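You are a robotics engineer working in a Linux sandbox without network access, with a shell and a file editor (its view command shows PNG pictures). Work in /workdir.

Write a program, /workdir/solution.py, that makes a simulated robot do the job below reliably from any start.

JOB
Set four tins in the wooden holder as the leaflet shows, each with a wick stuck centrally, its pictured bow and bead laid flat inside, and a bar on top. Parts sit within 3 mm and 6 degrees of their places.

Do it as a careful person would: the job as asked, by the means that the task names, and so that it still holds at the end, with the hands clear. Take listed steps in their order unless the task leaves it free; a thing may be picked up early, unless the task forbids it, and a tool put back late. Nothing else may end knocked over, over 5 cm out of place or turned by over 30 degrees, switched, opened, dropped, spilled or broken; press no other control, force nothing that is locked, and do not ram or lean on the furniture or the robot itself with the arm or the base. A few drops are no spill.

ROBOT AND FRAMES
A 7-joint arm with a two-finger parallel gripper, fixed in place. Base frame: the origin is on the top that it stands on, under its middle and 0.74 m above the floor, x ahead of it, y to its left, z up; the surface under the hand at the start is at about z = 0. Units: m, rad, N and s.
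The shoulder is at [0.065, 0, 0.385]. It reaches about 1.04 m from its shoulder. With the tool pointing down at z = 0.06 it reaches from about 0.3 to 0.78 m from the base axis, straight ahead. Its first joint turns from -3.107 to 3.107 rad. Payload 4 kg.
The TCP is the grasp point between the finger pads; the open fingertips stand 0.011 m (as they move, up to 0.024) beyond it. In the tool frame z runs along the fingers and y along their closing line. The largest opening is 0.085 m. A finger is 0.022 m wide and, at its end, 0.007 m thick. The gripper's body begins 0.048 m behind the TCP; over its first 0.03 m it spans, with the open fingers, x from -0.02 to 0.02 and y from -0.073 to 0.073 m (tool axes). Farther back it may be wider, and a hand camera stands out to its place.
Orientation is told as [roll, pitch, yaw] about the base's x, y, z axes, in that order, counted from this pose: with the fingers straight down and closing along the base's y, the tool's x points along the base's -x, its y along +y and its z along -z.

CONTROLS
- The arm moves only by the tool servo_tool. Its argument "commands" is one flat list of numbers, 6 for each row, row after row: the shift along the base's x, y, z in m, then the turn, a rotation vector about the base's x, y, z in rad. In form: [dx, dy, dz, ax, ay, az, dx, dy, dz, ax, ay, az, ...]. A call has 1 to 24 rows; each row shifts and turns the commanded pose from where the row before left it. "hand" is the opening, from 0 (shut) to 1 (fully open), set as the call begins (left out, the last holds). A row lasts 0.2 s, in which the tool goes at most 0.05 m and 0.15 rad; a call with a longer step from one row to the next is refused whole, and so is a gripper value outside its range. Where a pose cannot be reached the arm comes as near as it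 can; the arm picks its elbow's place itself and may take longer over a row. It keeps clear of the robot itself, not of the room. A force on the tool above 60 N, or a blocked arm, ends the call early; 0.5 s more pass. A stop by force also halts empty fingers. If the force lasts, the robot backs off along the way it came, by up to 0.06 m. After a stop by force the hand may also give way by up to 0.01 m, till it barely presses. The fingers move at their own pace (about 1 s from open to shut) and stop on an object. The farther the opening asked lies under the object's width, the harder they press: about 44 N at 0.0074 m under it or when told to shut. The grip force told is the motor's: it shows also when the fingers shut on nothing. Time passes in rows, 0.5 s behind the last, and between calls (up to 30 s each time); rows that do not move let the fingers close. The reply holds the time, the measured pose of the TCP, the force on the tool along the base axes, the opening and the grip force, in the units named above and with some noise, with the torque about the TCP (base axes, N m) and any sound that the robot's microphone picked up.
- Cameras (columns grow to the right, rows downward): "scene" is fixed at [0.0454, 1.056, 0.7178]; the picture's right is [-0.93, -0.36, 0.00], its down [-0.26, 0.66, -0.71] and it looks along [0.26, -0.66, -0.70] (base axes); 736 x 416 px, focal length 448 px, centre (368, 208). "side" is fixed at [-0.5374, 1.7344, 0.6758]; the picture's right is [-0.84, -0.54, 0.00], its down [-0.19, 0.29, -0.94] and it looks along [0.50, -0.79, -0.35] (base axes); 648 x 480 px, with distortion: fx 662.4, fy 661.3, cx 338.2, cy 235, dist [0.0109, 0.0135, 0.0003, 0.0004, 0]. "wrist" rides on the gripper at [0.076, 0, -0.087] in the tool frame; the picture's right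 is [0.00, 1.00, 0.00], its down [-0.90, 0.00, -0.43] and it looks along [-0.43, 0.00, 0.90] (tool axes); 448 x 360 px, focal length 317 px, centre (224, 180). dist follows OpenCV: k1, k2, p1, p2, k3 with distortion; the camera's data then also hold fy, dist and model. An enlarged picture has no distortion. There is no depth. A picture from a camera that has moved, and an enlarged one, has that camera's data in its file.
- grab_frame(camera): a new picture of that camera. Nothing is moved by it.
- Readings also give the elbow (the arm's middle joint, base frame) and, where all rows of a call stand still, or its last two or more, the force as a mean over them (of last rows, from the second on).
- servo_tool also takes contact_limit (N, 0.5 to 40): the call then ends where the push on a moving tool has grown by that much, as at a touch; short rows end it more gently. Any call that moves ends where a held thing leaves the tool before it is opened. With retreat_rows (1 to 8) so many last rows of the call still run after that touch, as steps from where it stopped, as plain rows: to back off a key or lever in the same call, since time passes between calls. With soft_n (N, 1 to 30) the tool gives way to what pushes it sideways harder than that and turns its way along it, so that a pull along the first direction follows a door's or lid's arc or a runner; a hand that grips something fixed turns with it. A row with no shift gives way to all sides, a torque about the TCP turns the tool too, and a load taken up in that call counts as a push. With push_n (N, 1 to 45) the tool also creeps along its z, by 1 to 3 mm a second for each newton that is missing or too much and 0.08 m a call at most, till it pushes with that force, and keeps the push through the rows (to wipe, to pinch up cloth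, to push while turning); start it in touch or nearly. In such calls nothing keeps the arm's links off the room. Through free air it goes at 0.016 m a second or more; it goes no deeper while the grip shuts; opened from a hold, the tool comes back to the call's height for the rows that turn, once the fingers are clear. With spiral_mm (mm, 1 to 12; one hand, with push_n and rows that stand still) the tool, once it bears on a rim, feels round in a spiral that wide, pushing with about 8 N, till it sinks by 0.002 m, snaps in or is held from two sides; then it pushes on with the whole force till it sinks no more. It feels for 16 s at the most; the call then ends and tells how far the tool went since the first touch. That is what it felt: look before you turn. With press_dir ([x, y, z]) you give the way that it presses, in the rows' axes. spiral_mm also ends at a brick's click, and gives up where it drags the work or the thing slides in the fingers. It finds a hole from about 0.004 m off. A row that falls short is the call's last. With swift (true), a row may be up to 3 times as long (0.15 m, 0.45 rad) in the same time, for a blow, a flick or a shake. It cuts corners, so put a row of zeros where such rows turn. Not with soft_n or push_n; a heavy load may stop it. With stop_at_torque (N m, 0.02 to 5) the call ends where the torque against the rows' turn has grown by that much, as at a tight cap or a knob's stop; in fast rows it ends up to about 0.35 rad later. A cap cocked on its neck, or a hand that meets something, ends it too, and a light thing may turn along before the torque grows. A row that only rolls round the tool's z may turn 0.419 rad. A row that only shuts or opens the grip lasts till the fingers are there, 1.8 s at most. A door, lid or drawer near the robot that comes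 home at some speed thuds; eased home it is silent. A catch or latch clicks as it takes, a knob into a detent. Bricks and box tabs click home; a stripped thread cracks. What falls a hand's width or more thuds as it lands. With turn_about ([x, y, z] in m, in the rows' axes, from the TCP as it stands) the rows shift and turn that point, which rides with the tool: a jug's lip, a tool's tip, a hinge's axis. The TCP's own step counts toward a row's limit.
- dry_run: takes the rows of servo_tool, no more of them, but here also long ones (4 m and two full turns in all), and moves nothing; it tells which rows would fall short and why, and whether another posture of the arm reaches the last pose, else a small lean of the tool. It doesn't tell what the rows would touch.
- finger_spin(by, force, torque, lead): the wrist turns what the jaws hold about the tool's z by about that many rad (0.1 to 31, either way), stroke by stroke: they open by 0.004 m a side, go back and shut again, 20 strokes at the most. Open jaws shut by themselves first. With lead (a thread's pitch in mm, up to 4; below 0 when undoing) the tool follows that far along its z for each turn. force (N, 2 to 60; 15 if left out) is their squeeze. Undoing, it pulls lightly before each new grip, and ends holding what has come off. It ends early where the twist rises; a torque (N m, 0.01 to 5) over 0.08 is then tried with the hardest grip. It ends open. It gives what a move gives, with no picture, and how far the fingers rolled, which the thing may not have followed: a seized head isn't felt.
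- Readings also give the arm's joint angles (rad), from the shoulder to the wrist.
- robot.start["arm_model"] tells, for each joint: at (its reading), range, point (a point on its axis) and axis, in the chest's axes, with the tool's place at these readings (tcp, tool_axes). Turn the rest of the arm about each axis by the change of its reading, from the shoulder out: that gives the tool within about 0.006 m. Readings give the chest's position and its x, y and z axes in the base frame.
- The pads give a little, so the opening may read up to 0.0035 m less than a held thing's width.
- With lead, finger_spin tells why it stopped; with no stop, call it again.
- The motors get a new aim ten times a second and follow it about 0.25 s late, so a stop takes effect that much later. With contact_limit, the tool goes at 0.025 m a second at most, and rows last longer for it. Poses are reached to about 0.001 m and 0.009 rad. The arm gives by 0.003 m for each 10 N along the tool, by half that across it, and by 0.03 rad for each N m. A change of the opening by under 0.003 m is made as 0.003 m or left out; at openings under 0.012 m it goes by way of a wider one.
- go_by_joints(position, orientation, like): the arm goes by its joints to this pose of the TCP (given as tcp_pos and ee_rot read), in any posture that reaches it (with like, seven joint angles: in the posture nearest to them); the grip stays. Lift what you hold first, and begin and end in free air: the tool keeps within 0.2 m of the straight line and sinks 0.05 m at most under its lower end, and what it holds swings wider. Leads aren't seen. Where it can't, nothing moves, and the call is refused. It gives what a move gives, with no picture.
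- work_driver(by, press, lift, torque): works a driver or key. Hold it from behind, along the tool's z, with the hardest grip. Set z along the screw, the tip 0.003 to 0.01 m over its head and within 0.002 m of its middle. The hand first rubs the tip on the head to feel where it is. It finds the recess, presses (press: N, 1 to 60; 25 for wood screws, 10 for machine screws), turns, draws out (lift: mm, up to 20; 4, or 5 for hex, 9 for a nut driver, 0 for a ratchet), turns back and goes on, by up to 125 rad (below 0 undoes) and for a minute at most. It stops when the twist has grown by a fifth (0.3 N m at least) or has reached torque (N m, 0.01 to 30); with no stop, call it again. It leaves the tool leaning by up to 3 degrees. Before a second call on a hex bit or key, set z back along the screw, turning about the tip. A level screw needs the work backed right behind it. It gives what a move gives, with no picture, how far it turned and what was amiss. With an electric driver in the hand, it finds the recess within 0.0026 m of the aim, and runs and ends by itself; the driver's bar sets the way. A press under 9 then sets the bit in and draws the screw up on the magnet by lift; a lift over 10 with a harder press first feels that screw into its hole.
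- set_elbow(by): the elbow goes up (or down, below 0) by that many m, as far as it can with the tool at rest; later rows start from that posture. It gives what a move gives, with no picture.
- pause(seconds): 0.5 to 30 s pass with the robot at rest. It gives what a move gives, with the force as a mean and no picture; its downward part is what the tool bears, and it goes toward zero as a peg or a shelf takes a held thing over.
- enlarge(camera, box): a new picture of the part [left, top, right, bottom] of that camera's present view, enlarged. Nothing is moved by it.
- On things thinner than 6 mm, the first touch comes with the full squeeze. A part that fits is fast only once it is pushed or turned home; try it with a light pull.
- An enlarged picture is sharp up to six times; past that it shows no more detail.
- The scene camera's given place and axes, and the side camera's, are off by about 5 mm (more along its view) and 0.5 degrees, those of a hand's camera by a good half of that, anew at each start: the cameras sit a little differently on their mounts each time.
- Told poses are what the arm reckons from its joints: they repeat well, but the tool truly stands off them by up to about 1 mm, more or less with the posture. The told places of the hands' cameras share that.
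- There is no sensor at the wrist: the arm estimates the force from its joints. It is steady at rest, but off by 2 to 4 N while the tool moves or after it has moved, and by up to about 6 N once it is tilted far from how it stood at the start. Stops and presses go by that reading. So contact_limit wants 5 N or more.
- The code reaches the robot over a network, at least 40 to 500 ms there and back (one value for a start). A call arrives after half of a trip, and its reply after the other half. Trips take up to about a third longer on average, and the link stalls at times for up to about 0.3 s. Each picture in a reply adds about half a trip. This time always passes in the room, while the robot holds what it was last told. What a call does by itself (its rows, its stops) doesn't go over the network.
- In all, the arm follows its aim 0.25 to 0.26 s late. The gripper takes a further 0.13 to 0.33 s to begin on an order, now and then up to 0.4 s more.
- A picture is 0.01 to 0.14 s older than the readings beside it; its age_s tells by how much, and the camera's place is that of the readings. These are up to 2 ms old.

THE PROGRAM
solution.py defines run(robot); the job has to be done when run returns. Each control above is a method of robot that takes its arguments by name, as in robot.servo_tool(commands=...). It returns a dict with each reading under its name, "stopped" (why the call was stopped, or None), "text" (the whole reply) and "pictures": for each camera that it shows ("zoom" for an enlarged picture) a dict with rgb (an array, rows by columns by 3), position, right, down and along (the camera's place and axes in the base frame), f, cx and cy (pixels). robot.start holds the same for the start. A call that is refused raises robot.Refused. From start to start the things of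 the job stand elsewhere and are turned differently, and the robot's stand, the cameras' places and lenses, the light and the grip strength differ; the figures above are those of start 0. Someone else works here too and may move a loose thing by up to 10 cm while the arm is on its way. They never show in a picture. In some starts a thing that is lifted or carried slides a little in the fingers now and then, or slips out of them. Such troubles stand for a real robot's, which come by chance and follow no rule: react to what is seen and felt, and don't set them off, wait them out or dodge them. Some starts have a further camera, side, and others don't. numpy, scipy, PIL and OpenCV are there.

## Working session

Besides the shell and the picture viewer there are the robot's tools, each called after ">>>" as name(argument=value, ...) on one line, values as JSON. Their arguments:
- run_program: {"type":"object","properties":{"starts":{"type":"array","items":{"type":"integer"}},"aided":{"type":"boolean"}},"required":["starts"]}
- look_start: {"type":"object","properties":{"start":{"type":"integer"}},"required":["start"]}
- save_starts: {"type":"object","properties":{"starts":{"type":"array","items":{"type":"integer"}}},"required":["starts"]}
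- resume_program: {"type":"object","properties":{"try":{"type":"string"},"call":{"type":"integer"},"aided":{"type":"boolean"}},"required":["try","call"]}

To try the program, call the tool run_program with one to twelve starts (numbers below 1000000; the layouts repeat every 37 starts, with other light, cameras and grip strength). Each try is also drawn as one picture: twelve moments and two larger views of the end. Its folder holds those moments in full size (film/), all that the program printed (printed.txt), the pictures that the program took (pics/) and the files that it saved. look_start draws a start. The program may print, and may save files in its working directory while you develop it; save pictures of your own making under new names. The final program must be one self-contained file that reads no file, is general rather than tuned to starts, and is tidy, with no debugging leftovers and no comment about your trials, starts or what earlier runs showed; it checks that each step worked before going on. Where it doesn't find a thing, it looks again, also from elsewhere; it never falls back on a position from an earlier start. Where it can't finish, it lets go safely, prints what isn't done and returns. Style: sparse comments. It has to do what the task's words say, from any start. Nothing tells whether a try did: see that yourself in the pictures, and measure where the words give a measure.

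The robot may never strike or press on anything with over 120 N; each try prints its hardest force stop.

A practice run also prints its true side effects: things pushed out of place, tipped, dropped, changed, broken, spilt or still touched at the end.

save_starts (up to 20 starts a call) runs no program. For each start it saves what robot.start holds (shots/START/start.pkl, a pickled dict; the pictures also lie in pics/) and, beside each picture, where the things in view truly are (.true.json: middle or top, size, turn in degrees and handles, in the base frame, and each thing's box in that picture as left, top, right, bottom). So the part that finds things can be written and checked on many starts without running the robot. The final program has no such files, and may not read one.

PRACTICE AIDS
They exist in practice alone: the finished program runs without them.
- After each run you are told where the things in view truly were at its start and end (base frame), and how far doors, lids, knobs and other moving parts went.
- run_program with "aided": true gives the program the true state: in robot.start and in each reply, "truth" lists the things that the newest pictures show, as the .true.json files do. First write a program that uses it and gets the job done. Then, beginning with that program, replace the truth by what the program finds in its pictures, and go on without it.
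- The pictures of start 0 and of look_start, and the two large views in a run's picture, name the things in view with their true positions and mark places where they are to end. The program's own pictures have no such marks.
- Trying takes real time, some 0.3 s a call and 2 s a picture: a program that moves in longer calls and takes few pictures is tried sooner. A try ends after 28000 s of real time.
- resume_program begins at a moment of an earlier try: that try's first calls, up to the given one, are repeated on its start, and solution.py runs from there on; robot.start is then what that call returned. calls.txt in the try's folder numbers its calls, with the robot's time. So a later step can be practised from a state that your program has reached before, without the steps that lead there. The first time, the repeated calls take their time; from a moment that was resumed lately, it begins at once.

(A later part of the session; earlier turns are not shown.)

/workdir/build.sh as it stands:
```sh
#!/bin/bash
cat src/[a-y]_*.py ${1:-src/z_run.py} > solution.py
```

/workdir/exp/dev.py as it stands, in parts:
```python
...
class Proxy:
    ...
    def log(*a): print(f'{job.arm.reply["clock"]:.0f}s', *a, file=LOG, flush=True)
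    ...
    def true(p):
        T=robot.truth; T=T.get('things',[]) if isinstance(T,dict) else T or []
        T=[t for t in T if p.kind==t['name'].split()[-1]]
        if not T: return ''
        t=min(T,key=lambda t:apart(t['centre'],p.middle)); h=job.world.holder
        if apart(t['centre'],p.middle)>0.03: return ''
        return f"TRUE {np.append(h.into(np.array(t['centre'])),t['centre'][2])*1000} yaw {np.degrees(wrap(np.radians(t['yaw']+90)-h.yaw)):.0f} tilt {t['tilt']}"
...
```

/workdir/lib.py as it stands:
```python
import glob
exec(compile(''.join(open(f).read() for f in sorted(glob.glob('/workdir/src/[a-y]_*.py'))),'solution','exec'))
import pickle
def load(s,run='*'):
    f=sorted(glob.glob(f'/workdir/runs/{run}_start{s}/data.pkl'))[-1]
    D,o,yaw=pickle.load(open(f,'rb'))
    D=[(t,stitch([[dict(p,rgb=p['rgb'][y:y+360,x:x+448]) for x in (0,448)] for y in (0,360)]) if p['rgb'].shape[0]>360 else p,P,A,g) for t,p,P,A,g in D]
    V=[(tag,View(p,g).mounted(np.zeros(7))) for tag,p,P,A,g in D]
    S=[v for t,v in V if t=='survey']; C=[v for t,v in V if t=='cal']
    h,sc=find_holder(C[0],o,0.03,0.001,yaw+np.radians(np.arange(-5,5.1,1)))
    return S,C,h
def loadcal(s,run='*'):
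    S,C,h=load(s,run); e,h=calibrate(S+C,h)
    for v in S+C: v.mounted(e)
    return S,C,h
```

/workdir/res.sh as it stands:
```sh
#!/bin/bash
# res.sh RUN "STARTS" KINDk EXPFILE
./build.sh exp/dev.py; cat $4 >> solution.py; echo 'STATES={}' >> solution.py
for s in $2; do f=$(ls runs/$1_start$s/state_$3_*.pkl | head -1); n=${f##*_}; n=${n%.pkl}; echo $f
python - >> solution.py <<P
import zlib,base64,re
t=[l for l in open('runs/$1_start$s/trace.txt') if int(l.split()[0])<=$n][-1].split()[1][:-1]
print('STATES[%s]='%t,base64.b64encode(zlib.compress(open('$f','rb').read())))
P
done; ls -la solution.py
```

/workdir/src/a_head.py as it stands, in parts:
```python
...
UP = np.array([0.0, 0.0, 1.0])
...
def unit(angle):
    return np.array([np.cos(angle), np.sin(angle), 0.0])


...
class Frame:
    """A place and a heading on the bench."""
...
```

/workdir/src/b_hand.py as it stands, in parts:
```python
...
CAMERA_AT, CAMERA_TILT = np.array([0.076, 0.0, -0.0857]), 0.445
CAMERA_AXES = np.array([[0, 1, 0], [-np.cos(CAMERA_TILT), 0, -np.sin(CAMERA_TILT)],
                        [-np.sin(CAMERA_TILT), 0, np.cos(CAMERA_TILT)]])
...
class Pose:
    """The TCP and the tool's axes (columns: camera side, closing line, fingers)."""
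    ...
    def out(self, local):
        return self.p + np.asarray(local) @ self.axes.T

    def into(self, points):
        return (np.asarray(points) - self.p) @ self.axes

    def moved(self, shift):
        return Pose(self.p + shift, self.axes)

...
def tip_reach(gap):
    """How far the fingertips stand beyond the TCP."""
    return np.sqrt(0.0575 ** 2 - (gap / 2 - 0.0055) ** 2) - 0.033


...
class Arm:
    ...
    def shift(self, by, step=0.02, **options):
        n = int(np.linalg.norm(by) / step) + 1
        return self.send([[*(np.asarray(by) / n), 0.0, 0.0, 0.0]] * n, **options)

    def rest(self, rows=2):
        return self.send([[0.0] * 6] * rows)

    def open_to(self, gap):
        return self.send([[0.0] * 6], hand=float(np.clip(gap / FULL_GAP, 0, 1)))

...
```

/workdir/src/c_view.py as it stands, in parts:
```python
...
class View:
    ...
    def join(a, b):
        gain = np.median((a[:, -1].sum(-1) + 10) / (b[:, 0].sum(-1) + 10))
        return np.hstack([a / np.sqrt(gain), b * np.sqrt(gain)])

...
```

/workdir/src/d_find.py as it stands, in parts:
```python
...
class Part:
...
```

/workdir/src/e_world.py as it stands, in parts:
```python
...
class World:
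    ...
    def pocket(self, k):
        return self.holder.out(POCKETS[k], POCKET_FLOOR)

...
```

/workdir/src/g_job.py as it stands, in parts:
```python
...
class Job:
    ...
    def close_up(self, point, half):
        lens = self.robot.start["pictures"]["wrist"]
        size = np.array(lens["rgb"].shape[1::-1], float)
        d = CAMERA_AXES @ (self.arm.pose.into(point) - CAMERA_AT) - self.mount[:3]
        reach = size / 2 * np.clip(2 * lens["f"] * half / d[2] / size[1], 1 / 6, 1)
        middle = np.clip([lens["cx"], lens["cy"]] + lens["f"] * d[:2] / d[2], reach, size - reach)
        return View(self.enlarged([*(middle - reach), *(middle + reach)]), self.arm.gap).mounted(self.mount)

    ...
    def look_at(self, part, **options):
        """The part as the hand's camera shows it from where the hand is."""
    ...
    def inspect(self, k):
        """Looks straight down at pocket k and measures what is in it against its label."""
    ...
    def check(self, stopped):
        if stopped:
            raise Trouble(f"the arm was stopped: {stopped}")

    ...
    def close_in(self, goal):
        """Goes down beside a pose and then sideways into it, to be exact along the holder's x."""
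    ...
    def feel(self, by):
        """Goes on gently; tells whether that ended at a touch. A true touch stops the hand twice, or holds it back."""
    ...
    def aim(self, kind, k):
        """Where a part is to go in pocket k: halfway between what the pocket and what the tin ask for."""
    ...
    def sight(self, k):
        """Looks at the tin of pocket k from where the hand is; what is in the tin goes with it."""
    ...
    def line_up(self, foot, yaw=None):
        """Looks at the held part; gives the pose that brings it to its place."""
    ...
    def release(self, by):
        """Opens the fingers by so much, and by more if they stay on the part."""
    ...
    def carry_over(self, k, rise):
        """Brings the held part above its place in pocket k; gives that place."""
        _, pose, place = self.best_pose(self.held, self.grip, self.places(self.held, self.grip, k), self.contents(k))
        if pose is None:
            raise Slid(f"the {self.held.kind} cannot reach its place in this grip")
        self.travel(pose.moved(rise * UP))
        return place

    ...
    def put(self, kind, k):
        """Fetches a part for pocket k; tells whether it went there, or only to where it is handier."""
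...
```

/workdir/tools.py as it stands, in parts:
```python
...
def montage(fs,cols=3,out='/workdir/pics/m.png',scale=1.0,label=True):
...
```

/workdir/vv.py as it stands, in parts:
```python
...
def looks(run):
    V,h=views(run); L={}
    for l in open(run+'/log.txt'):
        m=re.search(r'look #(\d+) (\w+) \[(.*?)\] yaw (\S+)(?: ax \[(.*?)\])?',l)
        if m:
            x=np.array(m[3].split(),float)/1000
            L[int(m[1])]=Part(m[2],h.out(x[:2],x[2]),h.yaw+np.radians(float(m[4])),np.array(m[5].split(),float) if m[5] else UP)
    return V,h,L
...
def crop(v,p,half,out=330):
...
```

```bash
cd /workdir && cat > an4.py <<'EOF'
import re,glob,numpy as np,sys
num=r'(-?[\d.]+(?:e-?\d+)?)'
for f in sorted(sum([glob.glob(f'runs/{r}_*/log.txt') for r in sys.argv[1:]],[])):
    L=open(f).read().split('\n'); out=[]; cur=None
    for i,l in enumerate(L):
        m=re.search(r'took gap ([\d.]+) ([\d.]+)',l)
        if m: gap=float(m[1])*1000; fo=float(m[2])
        m=re.search(r'look #\d+ bead \[ *'+num+' +'+num+' +'+num+r' *\].* d \[ *'+num+' +'+num+r' *\]',l)
        if m and float(m[3])>50:
            t=re.search(r'tilt (\d+)',l); cur=[float(m[4]),float(m[5]),t and t[1]]
        m=re.search(r'glide left '+num,l)
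        if m: gl=float(m[1])
        m=re.search(r'INSPECT.*tin \[ *'+num+' +'+num+r'.*wick \[ *'+num+' +'+num+r'.*bead \[ *'+num+' +'+num+r' *\] \S+ m(\S+) s\S+( t\d+)?',l)
        if m and cur:
            out.append(f"{'BAD' if m[7]=='inf' else 'ok'} g{gap:.1f} d{cur[0]:.1f},{cur[1]:.1f} t{cur[2]} gl{gl:.1f} w{float(m[5])-float(m[3]):.1f},{float(m[6])-float(m[2]):.1f}"); cur=None
    if out: print(f[5:16],f'F{fo:.0f}',' | '.join(out[:9]), len(out), sum(o[0]=='B' for o in out))
EOF
python an4.py 070 071 077
```

```text
070_start10 F16 ok g14.4 d-1.1,0.6 tNone gl-0.6 w-12.1,0.1 | ok g13.7 d-0.4,0.8 tNone gl-0.1 w-12.1,0.3 | ok g13.7 d-0.5,0.8 tNone gl-0.2 w-12.7,-0.1 | ok g13.7 d-0.6,0.7 tNone gl0.1 w-11.9,0.1 | BAD g13.1 d-0.9,0.6 tNone gl-1.2 w-13.0,4.6 | ok g13.7 d-0.8,0.3 tNone gl-0.5 w-12.5,-0.3 6 1
070_start2/ F20 ok g14.3 d-0.0,-0.4 tNone gl0.0 w-12.1,0.3 | BAD g14.3 d0.6,-0.5 tNone gl-0.0 w-14.6,1.1 | BAD g15.0 d0.0,-0.5 tNone gl-0.7 w-6.0,11.8 | ok g14.3 d-0.0,-0.2 tNone gl-0.6 w-14.8,0.3 | BAD g13.9 d0.4,0.8 tNone gl-0.4 w-11.9,3.8 | ok g13.9 d0.0,-0.5 tNone gl-0.1 w-11.8,0.5 | BAD g14.3 d0.8,-0.3 tNone gl-0.3 w-14.1,-2.2 | ok g14.3 d0.5,-0.6 tNone gl-0.4 w-12.3,-3.1 | ok g14.3 d0.1,-0.1 tNone gl-0.1 w-11.8,-0.1 14 4
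070_start3/ F15 BAD g14.4 d-0.2,1.2 tNone gl-0.2 w-13.1,-1.3 | ok g14.0 d-0.1,0.3 tNone gl-0.6 w-12.1,0.4 | ok g13.6 d-0.3,0.5 tNone gl0.1 w-11.8,0.3 | ok g14.4 d-0.3,-0.3 tNone gl-1.0 w-12.5,-0.0 | ok g14.0 d0.3,0.2 tNone gl-0.5 w-12.6,-0.1 5 1
070_start5/ F22 ok g14.0 d0.0,-0.1 tNone gl-0.3 w-13.2,3.2 | ok g13.7 d0.7,-0.2 tNone gl-0.2 w-12.2,0.3 | ok g14.0 d-0.0,-0.3 tNone gl-0.5 w-12.4,-0.1 | ok g14.0 d0.4,-0.1 tNone gl-0.7 w-12.4,-0.2 | ok g14.0 d0.1,0.4 tNone gl-0.1 w-12.5,0.4 5 0
070_start6/ F19 BAD g14.0 d-0.2,0.7 tNone gl-0.3 w-12.5,-1.1 | BAD g14.4 d-0.5,-0.2 tNone gl-0.0 w-11.8,-2.2 | ok g14.4 d-0.6,0.7 tNone gl-0.5 w-12.4,-0.0 | ok g13.7 d-0.3,0.1 tNone gl-0.2 w-12.7,0.8 | ok g14.0 d-0.3,0.5 tNone gl-0.7 w-12.3,-0.2 | ok g14.4 d-0.5,0.4 tNone gl-0.2 w-11.8,-0.2 | ok g14.0 d-0.5,1.3 tNone gl0.1 w-11.6,-0.5 7 2
070_start8/ F18 ok g14.0 d0.4,-0.1 tNone gl-0.4 w-11.8,0.4 | ok g13.7 d0.9,-0.2 tNone gl0.0 w-12.1,-0.6 | ok g14.0 d0.4,-1.1 tNone gl-0.0 w-11.8,-0.1 | ok g14.0 d0.9,-0.8 tNone gl-0.4 w-12.3,-0.4 4 0
071_start0/ F18 BAD g14.0 d-0.2,0.0 tNone gl-0.8 w-13.3,-1.2 | ok g14.0 d-0.8,0.6 tNone gl0.1 w-12.0,-0.1 | ok g14.4 d-0.2,0.2 tNone gl-0.3 w-12.0,0.4 | ok g14.4 d-0.7,-0.0 tNone gl-0.3 w-12.5,0.4 | BAD g14.8 d0.2,-0.0 tNone gl-0.1 w-14.0,-4.1 | ok g13.7 d-0.2,0.6 tNone gl-0.3 w-12.0,1.1 6 2
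071_start1/ F16 ok g14.5 d-0.7,0.4 tNone gl0.0 w-11.4,-0.1 | ok g13.6 d-0.2,-0.2 tNone gl-0.5 w-12.4,0.6 | ok g14.0 d0.6,-1.6 tNone gl-0.7 w-13.6,1.5 | ok g13.6 d1.0,-0.9 tNone gl0.1 w-12.2,1.1 | ok g14.5 d0.2,-0.3 tNone gl-0.6 w-12.3,0.5 | ok g14.5 d0.5,-0.4 tNone gl-0.6 w-12.8,0.3 6 0
071_start11 F21 ok g14.0 d-0.1,0.2 tNone gl-0.3 w-12.8,-0.5 | ok g14.3 d0.3,0.1 tNone gl-0.6 w-12.3,-0.2 | BAD g14.0 d-0.1,-0.5 tNone gl-0.6 w-12.9,2.4 | ok g14.3 d-0.4,0.6 tNone gl-0.1 w-11.7,0.2 | ok g14.0 d-0.1,0.1 tNone gl-0.7 w-12.5,0.2 | ok g14.3 d0.1,-0.3 tNone gl0.2 w-13.0,-0.4 6 1
071_start4/ F17 ok g13.7 d-0.1,0.3 tNone gl-0.5 w-12.5,-0.0 | ok g13.7 d-0.1,0.7 tNone gl-1.3 w-12.9,0.3 | BAD g14.4 d0.1,0.3 tNone gl-0.3 w-13.9,2.7 | ok g13.7 d0.0,0.9 tNone gl-0.6 w-12.8,-0.0 | ok g14.1 d-0.3,1.4 tNone gl-1.4 w-13.4,-0.6 | ok g14.1 d-0.5,0.4 tNone gl-0.6 w-13.4,0.5 | BAD g13.7 d-0.2,1.2 tNone gl-0.4 w-12.4,-6.9 | ok g14.1 d-0.3,0.4 tNone gl-0.5 w-12.8,-0.5 | ok g14.1 d-0.7,-0.0 tNone gl-0.1 w-12.5,-1.1 11 2
077_start12 F21 ok g14.0 d-0.3,0.5 t2 gl0.3 w-11.5,0.2 | ok g13.2 d0.3,-0.2 t1 gl0.1 w-12.2,-0.4 | ok g14.0 d-0.0,-0.4 t1 gl-0.0 w-12.3,-0.3 | ok g13.7 d0.3,-0.4 tNone gl-0.2 w-13.1,-0.7 4 0
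077_start13 F19 ok g14.4 d-0.2,0.2 t2 gl-0.2 w-11.7,-2.7 | ok g14.4 d0.0,0.3 t3 gl-0.1 w-12.5,0.6 | BAD g14.1 d-0.1,-0.1 t4 gl0.2 w-11.5,-2.5 | ok g14.7 d-0.5,-0.3 t1 gl0.0 w-12.7,0.9 | ok g14.4 d0.3,0.2 t0 gl0.2 w-12.1,0.7 | ok g14.4 d-0.1,0.4 t2 gl-0.0 w-11.6,0.1 | BAD g14.7 d0.4,0.2 t1 gl-0.1 w-13.0,-5.0 | BAD g14.4 d-0.5,-0.0 t8 gl0.1 w-12.1,-2.1 | BAD g14.4 d-0.4,0.3 t4 gl0.0 w-11.3,-5.2 21 7
077_start15 F20 ok g14.5 d0.6,0.0 t1 gl-0.0 w-12.1,0.1 | BAD g13.9 d0.7,0.5 t1 gl0.3 w-11.5,-5.6 | ok g13.5 d0.9,0.3 t4 gl-0.1 w-13.3,-0.5 | ok g13.5 d1.2,-0.1 t1 gl-0.0 w-11.8,0.3 | BAD g13.9 d1.6,0.8 tNone gl-0.1 w-12.7,-2.8 | BAD g13.9 d0.5,0.0 tNone gl-0.2 w-13.3,2.4 | ok g14.5 d1.1,-0.1 tNone gl0.1 w-11.8,-0.2 7 3
077_start16 F18 ok g14.4 d-0.8,0.1 t0 gl-1.1 w-12.5,0.4 | BAD g14.4 d-1.0,-0.8 t3 gl-1.2 w-13.4,2.4 | BAD g14.1 d-1.4,0.4 t2 gl0.1 w-13.2,0.3 | ok g14.4 d-0.9,-0.4 t3 gl-0.3 w-12.9,0.6 | BAD g14.1 d-0.9,-0.4 t1 gl0.3 w-12.1,2.6 | ok g14.1 d-0.8,0.6 t1 gl-0.3 w-12.0,0.4 | BAD g14.1 d-0.2,-0.6 t1 gl-1.2 w-13.2,-3.6 | BAD g14.4 d-1.4,-0.5 t1 gl-0.2 w-11.2,1.6 | BAD g14.4 d-0.3,-0.6 t1 gl-0.3 w-12.5,-0.3 24 16
077_start17 F19 BAD g14.5 d0.3,-0.5 t0 gl0.3 w-11.8,3.7 | BAD g14.8 d0.3,-0.2 t2 gl-0.1 w-12.3,-2.0 | BAD g13.9 d-0.4,0.2 t2 gl0.3 w-12.8,2.0 | BAD g14.5 d0.3,-0.1 t3 gl-0.2 w-14.4,3.1 | BAD g14.5 d-0.3,0.1 t2 gl0.2 w-13.3,3.5 | BAD g14.5 d0.8,-0.1 t3 gl-0.5 w-13.2,-0.7 | ok g14.5 d0.8,-0.5 t3 gl0.2 w-12.8,0.8 7 6
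```

```bash
cd /workdir && cat > an5.py <<'EOF'
import re,glob,numpy as np,sys
num=r'(-?[\d.]+(?:e-?\d+)?)'
for f in sorted(sum([glob.glob(f'runs/{r}_*/log.txt') for r in sys.argv[1:]],[])):
    L=open(f).read().split('\n'); out=[]; cur=None; last={}
    for i,l in enumerate(L):
        m=re.search(r'look #\d+ bead \[ *'+num+' +'+num+' +'+num+r' *\].* d \[ *'+num+' +'+num+r' *\]',l)
        if m and float(m[3])>50:
            t=re.search(r'TRUE \[ *'+num+' +'+num+' +'+num,l); cur=[float(t[3])-7-float(m[3]) if t else np.nan]
        m=re.search(r'INSPECT #\d+ (\d) \| tin \[ *'+num+' +'+num,l)
        if m:
            k=int(m[1]); t=np.array([float(m[2]),float(m[3])])
            b=re.search(r'bead \[ *'+num+' +'+num+r' *\] \S+ m(\S+)',l)
            if cur and b:
                d=t-last[k]; out.append(f"{'BAD' if b[3]=='inf' else 'ok'} z{cur[0]:.1f} tin {d[0]:.1f},{d[1]:.1f} b{float(b[1])-t[0]:.1f},{float(b[2])-t[1]:.1f}"); cur=None
            last[k]=t
    if out: print(f[5:16],' | '.join(out[:12]))
EOF
python an5.py 077; python an5.py 070 | sed 's/ znan//g' | head -4; grep mount runs/077_*/log.txt | awk 'NR%2==0' | tr -s ' ' | cut -c1-150
```

```text
077_start12 ok z0.7 tin 0.0,0.1 b-13.1,0.2 | ok z0.4 tin -0.2,0.2 b-14.0,-0.4 | ok z0.7 tin -0.1,0.1 b-13.8,-0.3 | ok znan tin -0.2,-0.4 b-14.4,-0.7
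077_start13 ok z0.1 tin -0.1,0.1 b-13.0,-2.7 | ok z-0.2 tin -0.0,0.1 b-13.7,0.6 | BAD z0.2 tin -0.0,-0.0 b-12.7,-2.5 | ok z0.4 tin 0.1,-0.0 b-13.9,0.9 | ok z0.3 tin 0.0,-0.0 b-13.2,0.7 | ok z0.4 tin -0.1,0.0 b-12.9,0.1 | BAD z0.1 tin 0.3,-0.3 b-15.0,-5.0 | BAD z0.5 tin 0.0,0.1 b-14.2,-2.1 | BAD z0.4 tin 0.0,-0.0 b-13.3,-5.2 | ok z-0.0 tin 0.1,-0.0 b-14.0,-0.8 | ok z0.7 tin -0.0,-0.1 b-13.9,-0.4 | BAD znan tin 0.2,-0.2 b-15.6,-3.1
077_start15 ok z1.2 tin 0.0,0.1 b-13.3,0.1 | BAD z0.9 tin 0.0,-0.1 b-13.0,-5.6 | ok z0.9 tin -0.1,-0.1 b-14.6,-0.5 | ok z0.5 tin -0.0,0.0 b-13.3,0.3 | BAD znan tin -0.7,-0.6 b-14.8,-2.8 | BAD znan tin -0.4,0.6 b-15.3,2.4 | ok znan tin 0.1,-0.2 b-13.9,-0.2
077_start16 ok z-0.1 tin 0.3,0.0 b-14.7,0.4 | BAD z0.4 tin 0.1,0.7 b-15.4,2.4 | BAD z-0.0 tin 0.2,-0.5 b-15.3,0.3 | ok z0.0 tin -0.1,0.2 b-15.0,0.6 | BAD z0.3 tin 0.1,0.2 b-14.3,2.6 | ok z0.6 tin 0.3,0.0 b-14.1,0.4 | BAD z0.5 tin -0.3,0.6 b-15.3,-3.6 | BAD z0.8 tin -0.8,0.4 b-13.4,1.6 | BAD z0.2 tin -0.1,0.7 b-14.8,-0.3 | ok z1.1 tin 0.1,0.0 b-14.2,0.5 | ok z-0.1 tin -0.1,0.1 b-15.0,0.2 | BAD znan tin 0.3,0.5 b-16.3,1.2
077_start17 BAD z0.2 tin -0.5,0.1 b-13.3,3.7 | BAD z0.2 tin 0.1,0.0 b-13.8,-2.0 | BAD z0.9 tin 0.0,-0.0 b-13.8,2.0 | BAD z0.7 tin 0.1,0.0 b-15.9,3.1 | BAD z1.3 tin -0.1,0.0 b-15.6,3.5 | BAD z0.1 tin -0.7,0.2 b-15.8,-0.7 | ok z-0.4 tin -0.4,0.3 b-15.9,0.8
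070_start10 ok tin -0.1,0.0 b-13.3,0.1 | ok tin 0.0,0.1 b-14.4,0.3 | ok tin -0.0,-0.1 b-14.2,-0.1 | ok tin -0.2,0.0 b-13.7,0.1 | BAD tin 0.1,-0.1 b-14.7,4.6 | ok tin 0.1,-0.0 b-14.2,-0.3
070_start2/ ok tin -0.2,0.4 b-13.9,0.3 | BAD tin -0.2,-0.1 b-16.0,1.1 | BAD tin 0.5,-0.3 b-7.4,11.8 | ok tin 0.3,-0.1 b-15.0,0.3 | BAD tin 0.0,-0.1 b-14.0,3.8 | ok tin -0.0,0.0 b-13.2,0.5 | BAD tin 0.1,-0.2 b-15.9,-2.2 | ok tin 0.1,0.7 b-14.1,-3.1 | ok tin 0.0,-0.1 b-13.5,-0.1 | ok tin 0.0,-0.1 b-13.8,0.3 | ok tin -0.0,0.7 b-15.0,0.5 | ok tin 0.0,0.2 b-14.1,0.6
070_start3/ BAD tin 0.1,-0.3 b-15.6,-1.3 | ok tin 0.2,0.1 b-14.5,0.4 | ok tin 0.0,0.1 b-13.9,0.3 | ok tin 0.0,0.2 b-14.2,-0.0 | ok tin -0.0,0.0 b-14.4,-0.1
070_start5/ ok tin -0.1,0.2 b-15.5,3.2 | ok tin -0.0,-0.1 b-14.6,0.3 | ok tin 0.1,0.0 b-14.1,-0.1 | ok tin 0.1,-0.1 b-14.1,-0.2 | ok tin -0.1,-0.0 b-14.5,0.4
runs/077_start12/log.txt:99s mount [-0.41 -0.37 -1.88 -0.18 6.61 5.88 0.67] [234.84 499.54 0. ] 0.018986806834097477
runs/077_start13/log.txt:145s mount [-1.78 -0.34 0.28 0.84 6.59 3.39 0.09] [ 399.81 -236.19 0. ] 269.95350458832405
runs/077_start14/log.txt:101s mount [-0.02 -1.77 0.1 -1.61 1.73 0.17 -0.45] [236.7 500.98 0. ] 0.04555657106732483
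runs/077_start15/log.txt:138s mount [-0.42 2.76 -0.95 2.09 2.93 -0.39 0.31] [286.07 449.85 0. ] 0.03802131664319176
runs/077_start16/log.txt:162s mount [-0.47 -0.53 5.72 0.89 -2.61 -5.03 0.47] [415.64 80.98 0. ] 314.897493971399
runs/077_start17/log.txt:161s mount [ 1.44 -1.31 -3.69 -5.76 -2.26 -4.44 -0.24] [519.32 116.47 0. ] 314.9695162903692
```

```bash
cd /workdir && cat vv.py | head -50; ls runs/077_start16/state_bead*; ls runs/077_start13/state_bead* | head -5; ls runs/077_start17/state_bead* | head -3; grep -l "bead" exp/*.py
```

```text
from lib import *
from tools import *
def views(run):
    V,mount,o,yaw=pickle.load(open(run+'/views.pkl','rb'))
    return [mk(v,mount) for v in V],Frame(o,yaw)
def mk(v,mount):
    rgb,told,f,c,gap=v
    return View(dict(rgb=rgb,position=told[0],right=told[1][0],down=told[1][1],along=told[1][2],f=f,cx=c[0]+.5,cy=c[1]+.5),gap).mounted(mount)
def survey(run,n=1):
    V,mount,o,yaw=pickle.load(open(f'{run}/survey{n}.pkl','rb'))
    return [mk(v,mount) for v in V],Frame(o,yaw)
def bgr(v,mask=False):
    im=v.rgb.clip(0,255).astype(np.uint8)[:,:,::-1].copy()
    if mask:
        cs,_=cv2.findContours(np.uint8(v.free<.5),cv2.RETR_LIST,cv2.CHAIN_APPROX_NONE); cv2.drawContours(im,cs,-1,(0,0,255),1)
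    return im
def dots(im,v,pts,col=(0,255,0)):
    for p in v.project(pts): cv2.circle(im,tuple(int(round(x*8)) for x in p),8,col,-1,cv2.LINE_AA,3)
    return im
import re
np.set_printoptions(suppress=True,precision=2,linewidth=200)
def looks(run):
    V,h=views(run); L={}
    for l in open(run+'/log.txt'):
        m=re.search(r'look #(\d+) (\w+) \[(.*?)\] yaw (\S+)(?: ax \[(.*?)\])?',l)
        if m:
            x=np.array(m[3].split(),float)/1000
            L[int(m[1])]=Part(m[2],h.out(x[:2],x[2]),h.yaw+np.radians(float(m[4])),np.array(m[5].split(),float) if m[5] else UP)
    return V,h,L
def show(run,ks,cols=3,scale=1.0,marks=True):
    V,h,L=looks(run); ims=[]
    for k in ks:
        im=bgr(V[k],marks)
        if k in L and marks: dots(im,V[k],body_points(L[k]))
        cv2.putText(im,str(k),(3,14),0,.5,(0,255,255)); ims.append(im)
    montage(ims,cols,scale=scale)
def crop(v,p,half,out=330):
    c=v.project(p); r=half*v.scale(p); s=out/2/r
    M=np.array([[s,0,out/2-s*c[0]],[0,s,out/2-s*c[1]]])
    im=cv2.warpAffine(bgr(v),M,(out,out),flags=cv2.INTER_CUBIC)
    def mark(P,col=(0,255,0)):
        for q in v.project(P)*s+M[:,2]: cv2.circle(im,tuple(int(x) for x in q),1,col,-1)
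        return im
    return im,mark
runs/077_start16/state_bead0_1019.pkl
runs/077_start16/state_bead0_1070.pkl
runs/077_start16/state_bead0_1101.pkl
runs/077_start16/state_bead0_1184.pkl
runs/077_start16/state_bead0_1276.pkl
runs/077_start16/state_bead0_1340.pkl
runs/077_start16/state_bead0_1387.pkl
runs/077_start16/state_bead0_1425.pkl
runs/077_start16/state_bead0_1496.pkl
runs/077_start16/state_bead0_907.pkl
runs/077_start16/state_bead0_929.pkl
runs/077_start16/state_bead0_992.pkl
runs/077_start16/state_bead1_1560.pkl
runs/077_start16/state_bead1_1665.pkl
runs/077_start16/state_bead1_1792.pkl
runs/077_start16/state_bead1_1936.pkl
runs/077_start16/state_bead1_2016.pkl
runs/077_start16/state_bead1_2073.pkl
runs/077_start16/state_bead1_2150.pkl
runs/077_start16/state_bead1_2199.pkl
runs/077_start16/state_bead1_2225.pkl
runs/077_start16/state_bead2_2278.pkl
runs/077_start16/state_bead2_2305.pkl
runs/077_start16/state_bead3_2368.pkl
runs/077_start16/state_bead3_2399.pkl
runs/077_start16/state_bead3_2662.pkl
runs/077_start16/state_bead3_2751.pkl
runs/077_start16/state_bead3_2892.pkl
runs/077_start16/state_bead3_2994.pkl
runs/077_start16/state_bead3_3028.pkl
runs/077_start16/state_bead3_3124.pkl
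runs/077_start16/state_bead3_3184.pkl
runs/077_start16/state_bead3_3237.pkl
runs/077_start16/state_bead3_3272.pkl
runs/077_start16/state_bead3_3382.pkl
runs/077_start16/state_bead3_3407.pkl
runs/077_start16/state_bead3_3469.pkl
runs/077_start16/state_bead3_3585.pkl
runs/077_start16/state_bead3_3620.pkl
runs/077_start16/state_bead3_3645.pkl
runs/077_start16/state_bead3_3683.pkl
runs/077_start16/state_bead3_3798.pkl
runs/077_start16/state_bead3_3909.pkl
runs/077_start16/state_bead3_4016.pkl
runs/077_start16/state_bead3_4074.pkl
runs/077_start16/state_bead3_4128.pkl
runs/077_start16/state_bead3_4163.pkl
runs/077_start16/state_bead3_4274.pkl
runs/077_start16/state_bead3_4378.pkl
runs/077_start16/state_bead3_4504.pkl
runs/077_start16/state_bead3_4613.pkl
runs/077_start16/state_bead3_4725.pkl
runs/077_start16/state_bead3_4805.pkl
runs/077_start13/state_bead0_1016.pkl
runs/077_start13/state_bead0_1055.pkl
runs/077_start13/state_bead0_1212.pkl
runs/077_start13/state_bead0_1247.pkl
runs/077_start13/state_bead0_1401.pkl
runs/077_start17/state_bead0_1011.pkl
runs/077_start17/state_bead0_1064.pkl
runs/077_start17/state_bead0_1136.pkl
exp/b1.py
exp/bead.py
exp/d1.py
exp/r1.py
exp/r2.py
exp/roll.py
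exp/turn.py
exp/w2.py
exp/w3.py
exp/w4.py
exp/w5.py
exp/watch.py
exp/x1.py
```

```bash
cd /workdir && cat > exp/bead2.py <<'EOF'
def experiment(job, log):
    robot=job.robot; W=job.world; arm=job.arm; way=unit(job.holder.yaw)
    def tin_now(k):
        return Frame(W.pocket(k),job.holder.yaw).into(job.look_at(job.done['tin'][k]).foot)*1000
    def tr(foot):
        job.close_up(foot,0.03); return job.true(Part('bead',foot))[5:]
    def put_bead(k):
        job.carry_over(k, 0.064)
        job.sight(k)
        foot = job.aim("bead", k)
        goal=job.line_up(foot)
        job.close_in(goal.moved(0.0045*UP)); a=tin_now(k)
        t=job.feel(-0.006*UP); z=(arm.pose.p-goal.p); b=tin_now(k)
        log('W down',t,Frame(np.zeros(3),job.holder.yaw).into(z)*1000,round(z[2]*1000,2),'tin',a,b,tr(foot))
        for i in range(3):
            job.release(0.004); log('W open',round(arm.gap*1000,1),'tin',tin_now(k),tr(foot))
            if i==2: break
            arm.open_to(0.011); arm.rest(2); arm.shift(0.003*UP); arm.shift(-0.003*UP,0.001)
        job.check(arm.shift(0.012 * UP + 0.001 * way, 0.003))
        job.check(arm.shift(0.058 * UP, 0.012))
        return foot, 0.0
    job.put_bead=put_bead
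    for k in range(4):
        job.inspect(k)
        for _ in range(5):
            if job.put('bead',k): break
        job.inspect(k)
EOF
sed -i 's/| head -1); n=/| sort -t_ -k4 -n | head -1); n=/' res.sh && ./res.sh 077 "16" bead0 exp/bead2.py
```

```text
runs/077_start16/state_bead0_907.pkl
-rw-r--r-- 1 agent agent 616312 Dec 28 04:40 solution.py
```

>>> resume_program(try="077_start16", call=907, aided=true)

```text
start 16: the program ran to its end; ended at 1816 s after 118 calls; force stops 0; side effects: none; picture: runs/078_start16/film.png
truly, at the start (base frame, m): unwicked tin middle [0.267, 0.185, 0.013], turned -113.0 degrees; tabbed wick middle [0.489, -0.02, 0.027], turned 54.0 degrees; puffy black bow middle [0.317, -0.039, 0.008], turned -125.0 degrees; large yellow bead middle [0.255, -0.041, 0.011], turned -135.0 degrees; wick bar middle [0.711, 0.217, 0.006], turned -154.0 degrees; unwicked tin middle [0.538, 0.359, 0.013], turned 162.0 degrees; tabbed wick middle [0.397, -0.104, 0.027], turned 38.0 degrees; puffy red bow middle [0.258, 0.021, 0.008], turned -150.0 degrees; large green bead middle [0.314, -0.1, 0.011], turned -135.0 degrees; wick bar middle [0.406, 0.261, 0.006], turned -149.0 degrees; unwicked tin middle [0.628, 0.154, 0.013], turned -29.0 degrees; tabbed wick middle [0.259, -0.197, 0.027], turned -180.0 degrees; puffy blue bow middle [0.347, -0.068, 0.008], turned -135.0 degrees; large pink bead middle [0.225, -0.011, 0.011], turned -135.0 degrees; wick bar middle [0.62, 0.284, 0.006], turned -78.0 degrees; unwicked tin middle [0.516, 0.244, 0.013], turned -10.0 degrees
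truly, at the end (base frame, m): unwicked tin middle [0.351, 0.083, 0.019], turned -141.0 degrees; tabbed wick middle [0.411, 0.145, 0.035], turned 130.0 degrees; puffy black bow middle [0.485, 0.07, 0.013], turned -135.0 degrees; large yellow bead middle [0.239, -0.054, 0.011], turned 36.0 degrees; wick bar middle [0.711, 0.217, 0.006], turned -154.0 degrees; unwicked tin middle [0.416, 0.018, 0.019], turned 135.0 degrees; tabbed wick middle [0.475, 0.08, 0.035], turned 107.0 degrees; puffy red bow middle [0.425, 0.009, 0.013], turned -135.0 degrees; large green bead middle [0.298, -0.113, 0.011], turned 33.0 degrees; wick bar middle [0.406, 0.261, 0.006], turned -149.0 degrees; unwicked tin middle [0.412, 0.144, 0.019], turned -29.0 degrees; puffy blue bow middle [0.422, 0.134, 0.013], turned -135.0 degrees; large pink bead middle [0.401, 0.155, 0.015], turned 161.0 degrees; wick bar middle [0.62, 0.284, 0.006], turned -78.0 degrees; unwicked tin middle [0.477, 0.078, 0.019], turned -21.0 degrees; tabbed wick middle [0.352, 0.082, 0.036], turned -134.0 degrees
Stopping: a bead is not where it was
Not done: bow 1, bead 1, bead 2, bead 3, bead 4, bar 1, bar 2, bar 3, bar 4
real 73
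```

```bash
cd /workdir && SKIP='zzz' ./cl 078 16 0 9999 200; SKIP='glide|feel|STOP' ./cl 077 16 1480 1720 170
```

```text
1607s I #1 0 | tin [ 0.54 -0.15] m0.19 t0 | wick [-1.21 -0.22] m0.58 t0 | bow [11.85 0.39] 0.4 m0.95 t0
1607s PLAN 0 bead [ -68.94 -199.06 4. ] yaw -153.9 sc 0.84 cost 1.17 direct False lean [ 0. 26. -0.] twist 0.03 w 0.022
1624s look #2 bead [ -69.93 -208.45 4. ] yaw -153.9 sc 0.97 d [-0.99 -9.39] 0.0 TRUE [ -72.22 -209.87 11. ] yaw 22 tilt 73
1624s PLAN 0 bead [ -69.93 -208.45 4. ] yaw -153.9 sc 0.97 cost 1.17 direct False lean [-13. 23. 0.] twist 0.34 w 0.022
1630s look #3 bead [ -70.3 -207.77 4. ] yaw -153.9 sc 0.96 d [-0.37 0.68] 0.0 TRUE [ -72.22 -209.87 11. ] yaw 22 tilt 73
1635s feel [ -5.63 -3.36 -13.02] False z 34.9 F [1.6 0.5 1.7]
1643s took gap 0.0129 17.3
1653s STOP stopped in row 5: the force on the tool changed by as much as was asked
1654s STOP stopped in row 1: the force on the tool changed by as much as was asked
1654s feel [ 0.57 0.27 -13. ] True z 31.3 F [2.2 0.3 2.7]
1660s parked
1680s W examined bead [-199.36 58.09 0. ] yaw -134.9 sc 0.88 flat False [0. 0. 1.] TRUE [-200.68 56.48 7. ] yaw 34 tilt 73
1692s STOP stopped in row 3: the force on the tool changed by as much as was asked
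1694s STOP stopped in row 2: the force on the tool changed by as much as was asked
1694s feel [-0. -0. -8.] True z 37.5 F [1. 0.1 2.2]
1701s W roll True [7.26 4.41 0. ] 4 tilt 73
1720s W examined bead [-197.68 67.24 0. ] yaw -134.9 sc 0.94 flat False [0. 0. 1.] TRUE [-198.57 65.68 7. ] yaw 6 tilt 0
1720s W stood True 6 tilt 0
1720s PLAN 0 bead [-197.68 67.24 0. ] yaw -134.9 sc 0.94 cost 0.0 twist -0.01 w 0.022
1729s look #10 bead [-196.96 67.42 0. ] yaw -134.9 sc 0.96 d [0.72 0.19] 0.0 TRUE [-198.57 65.68 7. ] yaw 6 tilt 0
1734s feel [ 0.08 0.3 -13.66] False z 30.6 F [1.6 0.3 0.8]
1740s took gap 0.0137 16.1
1745s look #11 tin [-44.95 42.62 6. ] yaw 45.1 sc 1.00 d [ 0.52 -0.23] 0.0 TRUE [-45.8 41.91 19. ] yaw 107 tilt 0
1745s look #12 bead [-60.25 43.36 71.31] yaw 134.1 sc 0.95 d [-1.53 0.13] 0.0 TRUE [-61.36 43.3 79. ] yaw -87 tilt 1
1753s glide left 0.13
1753s look #13 tin [-44.46 41.77 6. ] yaw 45.1 sc 0.97 d [ 0.48 -0.85] 0.0 TRUE [-45.8 41.91 19. ] yaw 107 tilt 0
1755s STOP stopped in row 3: the force on the tool changed by as much as was asked
1757s STOP stopped in row 1: the force on the tool changed by as much as was asked
1757s feel [-0. -0. -6.] True z 38.7 F [ 0.6 -0.1 2.5]
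1757s look #14 tin [-44.23 42.03 6. ] yaw 45.1 sc 0.88 d [ 0.71 -0.59] 0.0 TRUE [-45.8 41.91 19. ] yaw 107 tilt 0
1757s W down True [-0.3 0.6] 0.11 tin [ 1.54 -1.23] [ 1.77 -0.97] [-59.94 41.88 15. ] yaw -87 tilt 1
1761s look #16 tin [-44.33 41.98 6. ] yaw 45.1 sc 0.95 d [ 0.61 -0.64] 0.0 TRUE [-45.8 41.91 19. ] yaw 107 tilt 0
1761s W open 17.5 tin [ 1.67 -1.02] [-59.94 41.88 16. ] yaw -87 tilt 0
1771s look #18 tin [-44.43 42.2 6. ] yaw 45.1 sc 0.90 d [ 0.52 -0.42] 0.0 TRUE [-45.8 41.91 19. ] yaw 106 tilt 0
1771s W open 17.9 tin [ 1.57 -0.8 ] [-62.06 42.59 16. ] yaw -83 tilt 20
1778s STOP stopped in row 1: the held thing left the tool
1781s look #20 tin [-45.12 42.23 6. ] yaw 45.1 sc 1.00 d [-0.17 -0.39] 0.0 TRUE [-47.21 41.91 19. ] yaw 106 tilt 0
1781s W open 14.8 tin [ 0.88 -0.77] [-62.77 41.88 15. ] yaw -64 tilt 38
1796s I #23 0 | tin [0.07 0.35] m0.12 t0 | wick [-2.15 0.07] m0.75 t0 | bow [13.5 0.67] -0.3 m1.47 t0 | bead [-16.07 -0. ] minf t38
1801s I #25 1 | tin [-0.13 -0.38] m0.13 t0 | wick [-2.34 -0.32] m0.79 t0 | bow [11.16 -0.44] -0.1 m0.78 t0
1801s PLAN 1 bead [ -27.07 -198.97 4. ] yaw -132.7 sc 0.80 cost 0.83 direct False lean [ 8. 14. -0.] twist -0.23 w 0.022
1812s look #26 bead [ -27.07 -198.97 4. ] yaw -132.7 sc 0.00 d [0. 0.] 0.0 TRUE [ -29.06 -220.4 11. ] yaw 171 tilt 148
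!! Stopping: a bead is not where it was
!! Not done: bow 1, bead 1, bead 2, bead 3, bead 4, bar 1, bar 2, bar 3, bar 4
!! real 73
1480s look #117 bow [-219.14 61.77 0. ] yaw 105.4 sc 0.89 d [0.86 1.77] 0.3 
1494s took gap 0.0228 18.0
1499s look #118 tin [-45.39 -43.29 6. ] yaw 45.1 sc 1.00 d [ 0.77 -0.66] 0.0 TRUE [-46.35 -43.65 19. ] yaw -7 tilt 0
1499s look #119 bow [-35.37 -41.97 71.48] yaw 0.4 sc 0.77 d [-1.66 -0.27] 0.2 
1522s I #121 3 | tin [0.51 0.51] m0.24 t0 | wick [-1.87 0.49] m0.79 | bow [11.02 1.06] -0.2 m0.79
1551s I #123 3 | tin [0.6 0.17] m0.21 t0 | wick [-1.3 0.17] m0.64 | bow [11.64 0.3 ] -0.1 m0.88
1569s look #124 tin [-44.11 -42.38 6. ] yaw 45.1 sc 0.98 d [1.29 0.45] 0.0 TRUE [-46.35 -43.65 19. ] yaw -7 tilt 0
1572s look #125 tin [-45.15 -42.45 6. ] yaw 45.1 sc 0.98 d [0.25 0.38] 0.0 TRUE [-47.06 -44.36 19. ] yaw -7 tilt 0
1584s look #126 tin [-44.51 -42.45 6. ] yaw 45.1 sc 0.98 d [0.89 0.38] 0.0 TRUE [-47.06 -44.36 19. ] yaw -6 tilt 0
1590s W centred 3
1599s I #128 3 | tin [-0.29 0.01] m0.10 t0 | wick [-2.14 0.39] m0.72 | bow [10.95 0.25] 0.2 m0.77
1599s PLAN 0 bead [ -68.94 -199.06 4. ] yaw -153.9 sc 0.84 cost 1.17 direct False lean [ 0. 26. -0.] twist 0.03 w 0.022
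1613s look #129 bead [ -69.91 -208.37 4. ] yaw -153.9 sc 0.97 d [-0.97 -9.31] 0.0 TRUE [ -72.22 -209.87 11. ] yaw 22 tilt 73
1613s PLAN 0 bead [ -69.91 -208.37 4. ] yaw -153.9 sc 0.97 cost 1.17 direct False lean [-13. 23. 0.] twist 0.34 w 0.022
1619s look #130 bead [ -70.34 -207.86 4. ] yaw -153.9 sc 0.96 d [-0.42 0.52] 0.0 TRUE [ -72.22 -209.87 11. ] yaw 22 tilt 73
1630s took gap 0.0129 18.2
1645s parked
1665s W examined bead [-198.68 59.88 0. ] yaw -178.8 sc 0.71 flat False [0. 0. 1.] TRUE [-199.97 57.19 7. ] yaw 43 tilt 73
1685s W roll True [6.48 5.44 0. ] 3 tilt 73
1705s W examined bead [-198.24 68.09 0. ] yaw -178.8 sc 0.89 flat False [0. 0. 1.] TRUE [-199.28 66.38 7. ] yaw 14 tilt 0
1705s W stood True 14 tilt 0
1705s PLAN 0 bead [-198.24 68.09 0. ] yaw -178.8 sc 0.89 cost 0.0 twist -0.01 w 0.022
1713s look #137 bead [-198.01 68.83 0. ] yaw -178.8 sc 0.96 d [0.23 0.74] 0.0 TRUE [-199.28 66.38 7. ] yaw 14 tilt 0
```

```bash
cd /workdir && cat > t8.py <<'EOF'
from vv import *
ims=[]
for run in ('077_start15','077_start16','077_start12'):
    V,h,L=looks('runs/'+run); n=0
    for k,p in L.items():
        if p.kind=='bead' and p.foot[2]>0.05 and n<3:
            n+=1; v=V[k]
            im,mark=crop(v,p.middle,0.022,330)
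            axes=v.told[1].T@CAMERA_AXES; tcp=v.told[0]-axes@CAMERA_AT
            pose=Pose(tcp-v.level*UP if hasattr(v,'level') else tcp,axes)
            loc=pose.into(p.middle)
            t=tip_reach(v.gap)
            for s in (1,-1): mark(pose.out([[x,s*0.0072,t] for x in np.linspace(-.011,.011,12)]+[[-.011,s*0.0072,t-z] for z in np.linspace(0,.02,12)]+[[.011,s*0.0072,t-z] for z in np.linspace(0,.02,12)]))
            cv2.putText(im,f'{run[-2:]} {loc[0]*1000:.1f} {loc[1]*1000:.1f} g{v.gap*1000:.1f}',(3,14),0,.5,(0,0,255)); ims.append(im)
montage(ims,3)
EOF
python t8.py; sed -n 1,75p src/c_view.py
```

```text
# ---------------------------------------------------------------- pictures

class View:
    """A picture with its camera; for the hand's camera also the opening of the fingers."""

    def __init__(self, picture, gap=None):
        self.rgb = np.asarray(picture["rgb"], np.float32)
        self.told = np.array(picture["position"], float), np.array([picture[k] for k in ("right", "down", "along")], float)
        self.position, self.axes = self.told
        self.f, self.centre = picture["f"], np.array([picture["cx"], picture["cy"]]) - 0.5
        self.gap = gap
        self.free = np.ones(self.rgb.shape[:2], np.float32)

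    def mounted(self, error):
        """Allows for the camera sitting off its told place, and masks the fingers and the robot's stand."""
        position, axes = self.told[0] - error[6] * UP, self.told[1]
        self.position, self.axes = position + error[:3] @ axes, turn(error[3:6]).T @ axes
        tool = Pose(position - axes.T @ CAMERA_AXES @ CAMERA_AT, axes.T @ CAMERA_AXES)
        self.free[:] = 1
        for low, high in finger_boxes(self.gap):
            self.hide(tool.out(corners(low, high)))
        stand = corners(*STAND)
        if ((stand - self.position) @ self.axes[2]).min() > 0.02:
            self.hide(stand)
        return self

    def hide(self, points):
        self.free[self.outline(points)] = 0

    def project(self, points):
        d = (np.asarray(points) - self.position) @ self.axes.T
        return self.centre + self.f * d[..., :2] / np.maximum(d[..., 2:], 1e-3)

    def ray_to(self, pixel, z):
        ray = np.append((np.asarray(pixel) - self.centre) / self.f, 1.0) @ self.axes
        return self.position + ray * (z - self.position[2]) / ray[2]

    def scale(self, point):
        """Pixels to the metre at a point."""
        return self.f / max((point - self.position) @ self.axes[2], 1e-3)

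    def outline(self, points):
        hull = cv2.convexHull(np.clip(self.project(points) * 8, -2e5, 2e5).astype(np.int32))
        return cv2.fillConvexPoly(np.zeros(self.free.shape, np.uint8), hull, 1, shift=3) > 0

    def sample(self, points, image=None):
        image = self.rgb if image is None else image
        pixels = np.clip(self.project(points), -9, 9e3).astype(np.float32)
        flat = pixels.reshape(-1, pixels.shape[-2], 2)
        values = cv2.remap(np.asarray(image, np.float32), flat, None, cv2.INTER_LINEAR)
        return values.reshape(pixels.shape[:-1] + image.shape[2:])

    def sees(self, points):
        return self.sample(points, self.free) > 0.99

    def warp(self, grid, z, image):
        """The image laid on a level grid at the height z."""
        first, across, down = grid.place(0, 0, z), grid.place(1, 0, z), grid.place(0, 1, z)
        lens = np.array([[self.f, 0, self.centre[0]], [0, self.f, self.centre[1]], [0, 0, 1]])
        matrix = lens @ self.axes @ np.column_stack([across - first, down - first, first - self.position])
        return cv2.warpPerspective(np.asarray(image, np.float32), matrix, grid.shape[::-1],
                                   flags=cv2.INTER_LINEAR | cv2.WARP_INVERSE_MAP)

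    @cached_property
    def tone(self):
        """Brightness and two colour ratios, as logarithms: shade and exposure change only the first."""
        r, g, b = np.moveaxis(np.log(cv2.GaussianBlur(self.rgb, (0, 0), 0.7) + 10), -1, 0)
        return np.dstack([(r + g + b) / 3, r - g, b - g])


def stitch(tiles):
    """One picture from two rows of two, with their exposures evened out."""
    def join(a, b):
        gain = np.median((a[:, -1].sum(-1) + 10) / (b[:, 0].sum(-1) + 10))
        return np.hstack([a / np.sqrt(gain), b * np.sqrt(gain)])
```

View /workdir/pics/m.png

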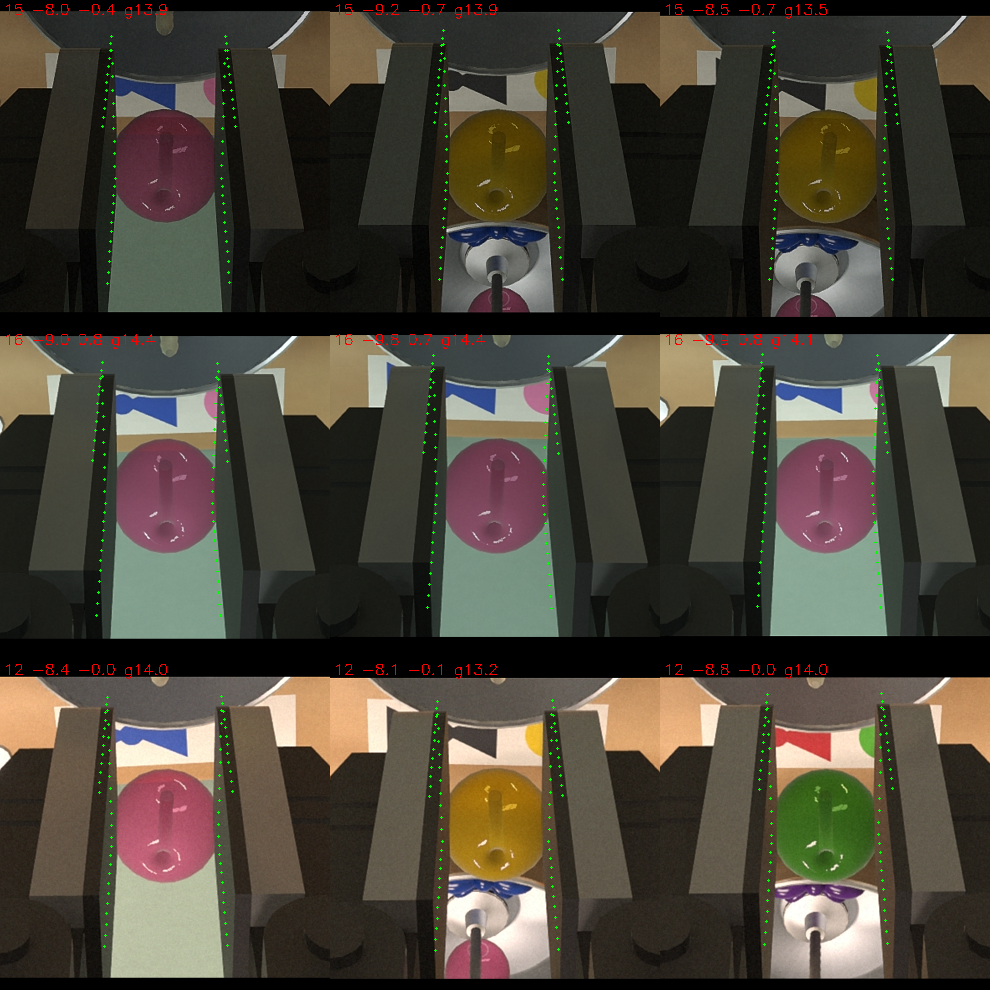

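```bash
cd /workdir && SKIP='glide|look|INSPECT|lifts' ./cl 077 16 700 1500 170 | grep -v "W centred" | grep -A4 -E "PLAN . bow" | head -50; ls runs/077_start16/ | grep -v state_; ls runs/077_start16/film
```

```text
774s PLAN 0 bow [ 57.06 -152.98 4. ] yaw -0.0 sc 0.84 cost 0.0 twist -0.57 w 0.032
794s feel [ -0.06 0.52 -13.74] False z 31.0 F [1.3 0.6 2.4]
803s took gap 0.0228 19.0
820s feel [ 0.15 -0.28 -18.2 ] False z 43.9 F [ 0.8 -0.1 1.9]
849s STOP stopped in row 3: the force on the tool changed by as much as was asked
--
1057s PLAN 1 bow [ 15.33 -153.18 4. ] yaw 10.0 sc 0.79 cost 0.0 twist -0.48 w 0.032
1077s feel [ -0.14 -0.28 -14.44] False z 29.9 F [ 1.2 -0.8 2.3]
1083s took gap 0.0228 17.9
1102s feel [ 0. -0.29 -18.4 ] False z 43.1 F [-0.1 0.8 1.7]
1130s STOP stopped in row 3: the force on the tool changed by as much as was asked
--
1349s PLAN 2 bow [ -69.42 -153.04 4. ] yaw -15.3 sc 0.83 cost 0.8 direct False lean [21. 12. -0.] twist -0.72 w 0.032
1360s PLAN 2 bow [ -67.24 -155.87 4. ] yaw -14.6 sc 0.91 cost 0.8 direct False lean [21. 12. -0.] twist -0.7 w 0.032
1371s feel [ -3.23 4.63 -12.86] False z 32.3 F [-0.1 0.1 1. ]
1377s took gap 0.0228 17.6
1388s feel [-0.49 -0.19 -9.8 ] False z 29.5 F [1.3 0.6 2.1]
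1392s parked
1392s PLAN 2 bow [-220. 60. 0.] yaw 105.1 sc 0.90 cost 0.0 twist 0.2 w 0.032
1405s feel [ 0.07 0.5 -14.24] False z 25.6 F [ 1.4 -0.1 1.7]
1411s took gap 0.0228 18.2
1423s feel [ 0.38 0.01 -17.93] False z 43.6 F [ 0.6 -0.7 1.8]
1438s PLAN 3 bow [ -27.09 -153.21 4. ] yaw 20.1 sc 0.82 cost 0.27 direct False lean [ 3. 7. -0.] twist -0.34 w 0.032
1451s feel [ -1.67 1.3 -13.85] False z 30.7 F [0.9 0.2 1.2]
1460s took gap 0.0228 18.4
1472s feel [ 0.25 0.38 -10. ] False z 27.5 F [-0.7 -0.9 2.1]
1476s parked
1476s PLAN 3 bow [-220. 60. 0.] yaw 105.1 sc 0.89 cost 0.0 twist 0.2 w 0.032
1488s feel [ -0.44 0.19 -13.64] False z 26.8 F [ 0.3 -0.9 2. ]
1494s took gap 0.0228 18.0
calls.txt
film
film.png
log.txt
pics
printed.txt
solution.py
survey1.pkl
survey2.pkl
survey3.pkl
survey4.pkl
survey5.pkl
survey6.pkl
survey7.pkl
trace.txt
views.pkl
00_0s.png
01_106s.png
02_455s.png
03_859s.png
04_1304s.png
05_2446s.png
06_3012s.png
07_4104s.png
08_5047s.png
09_6206s.png
10_8453s.png
11_9198s.png
```

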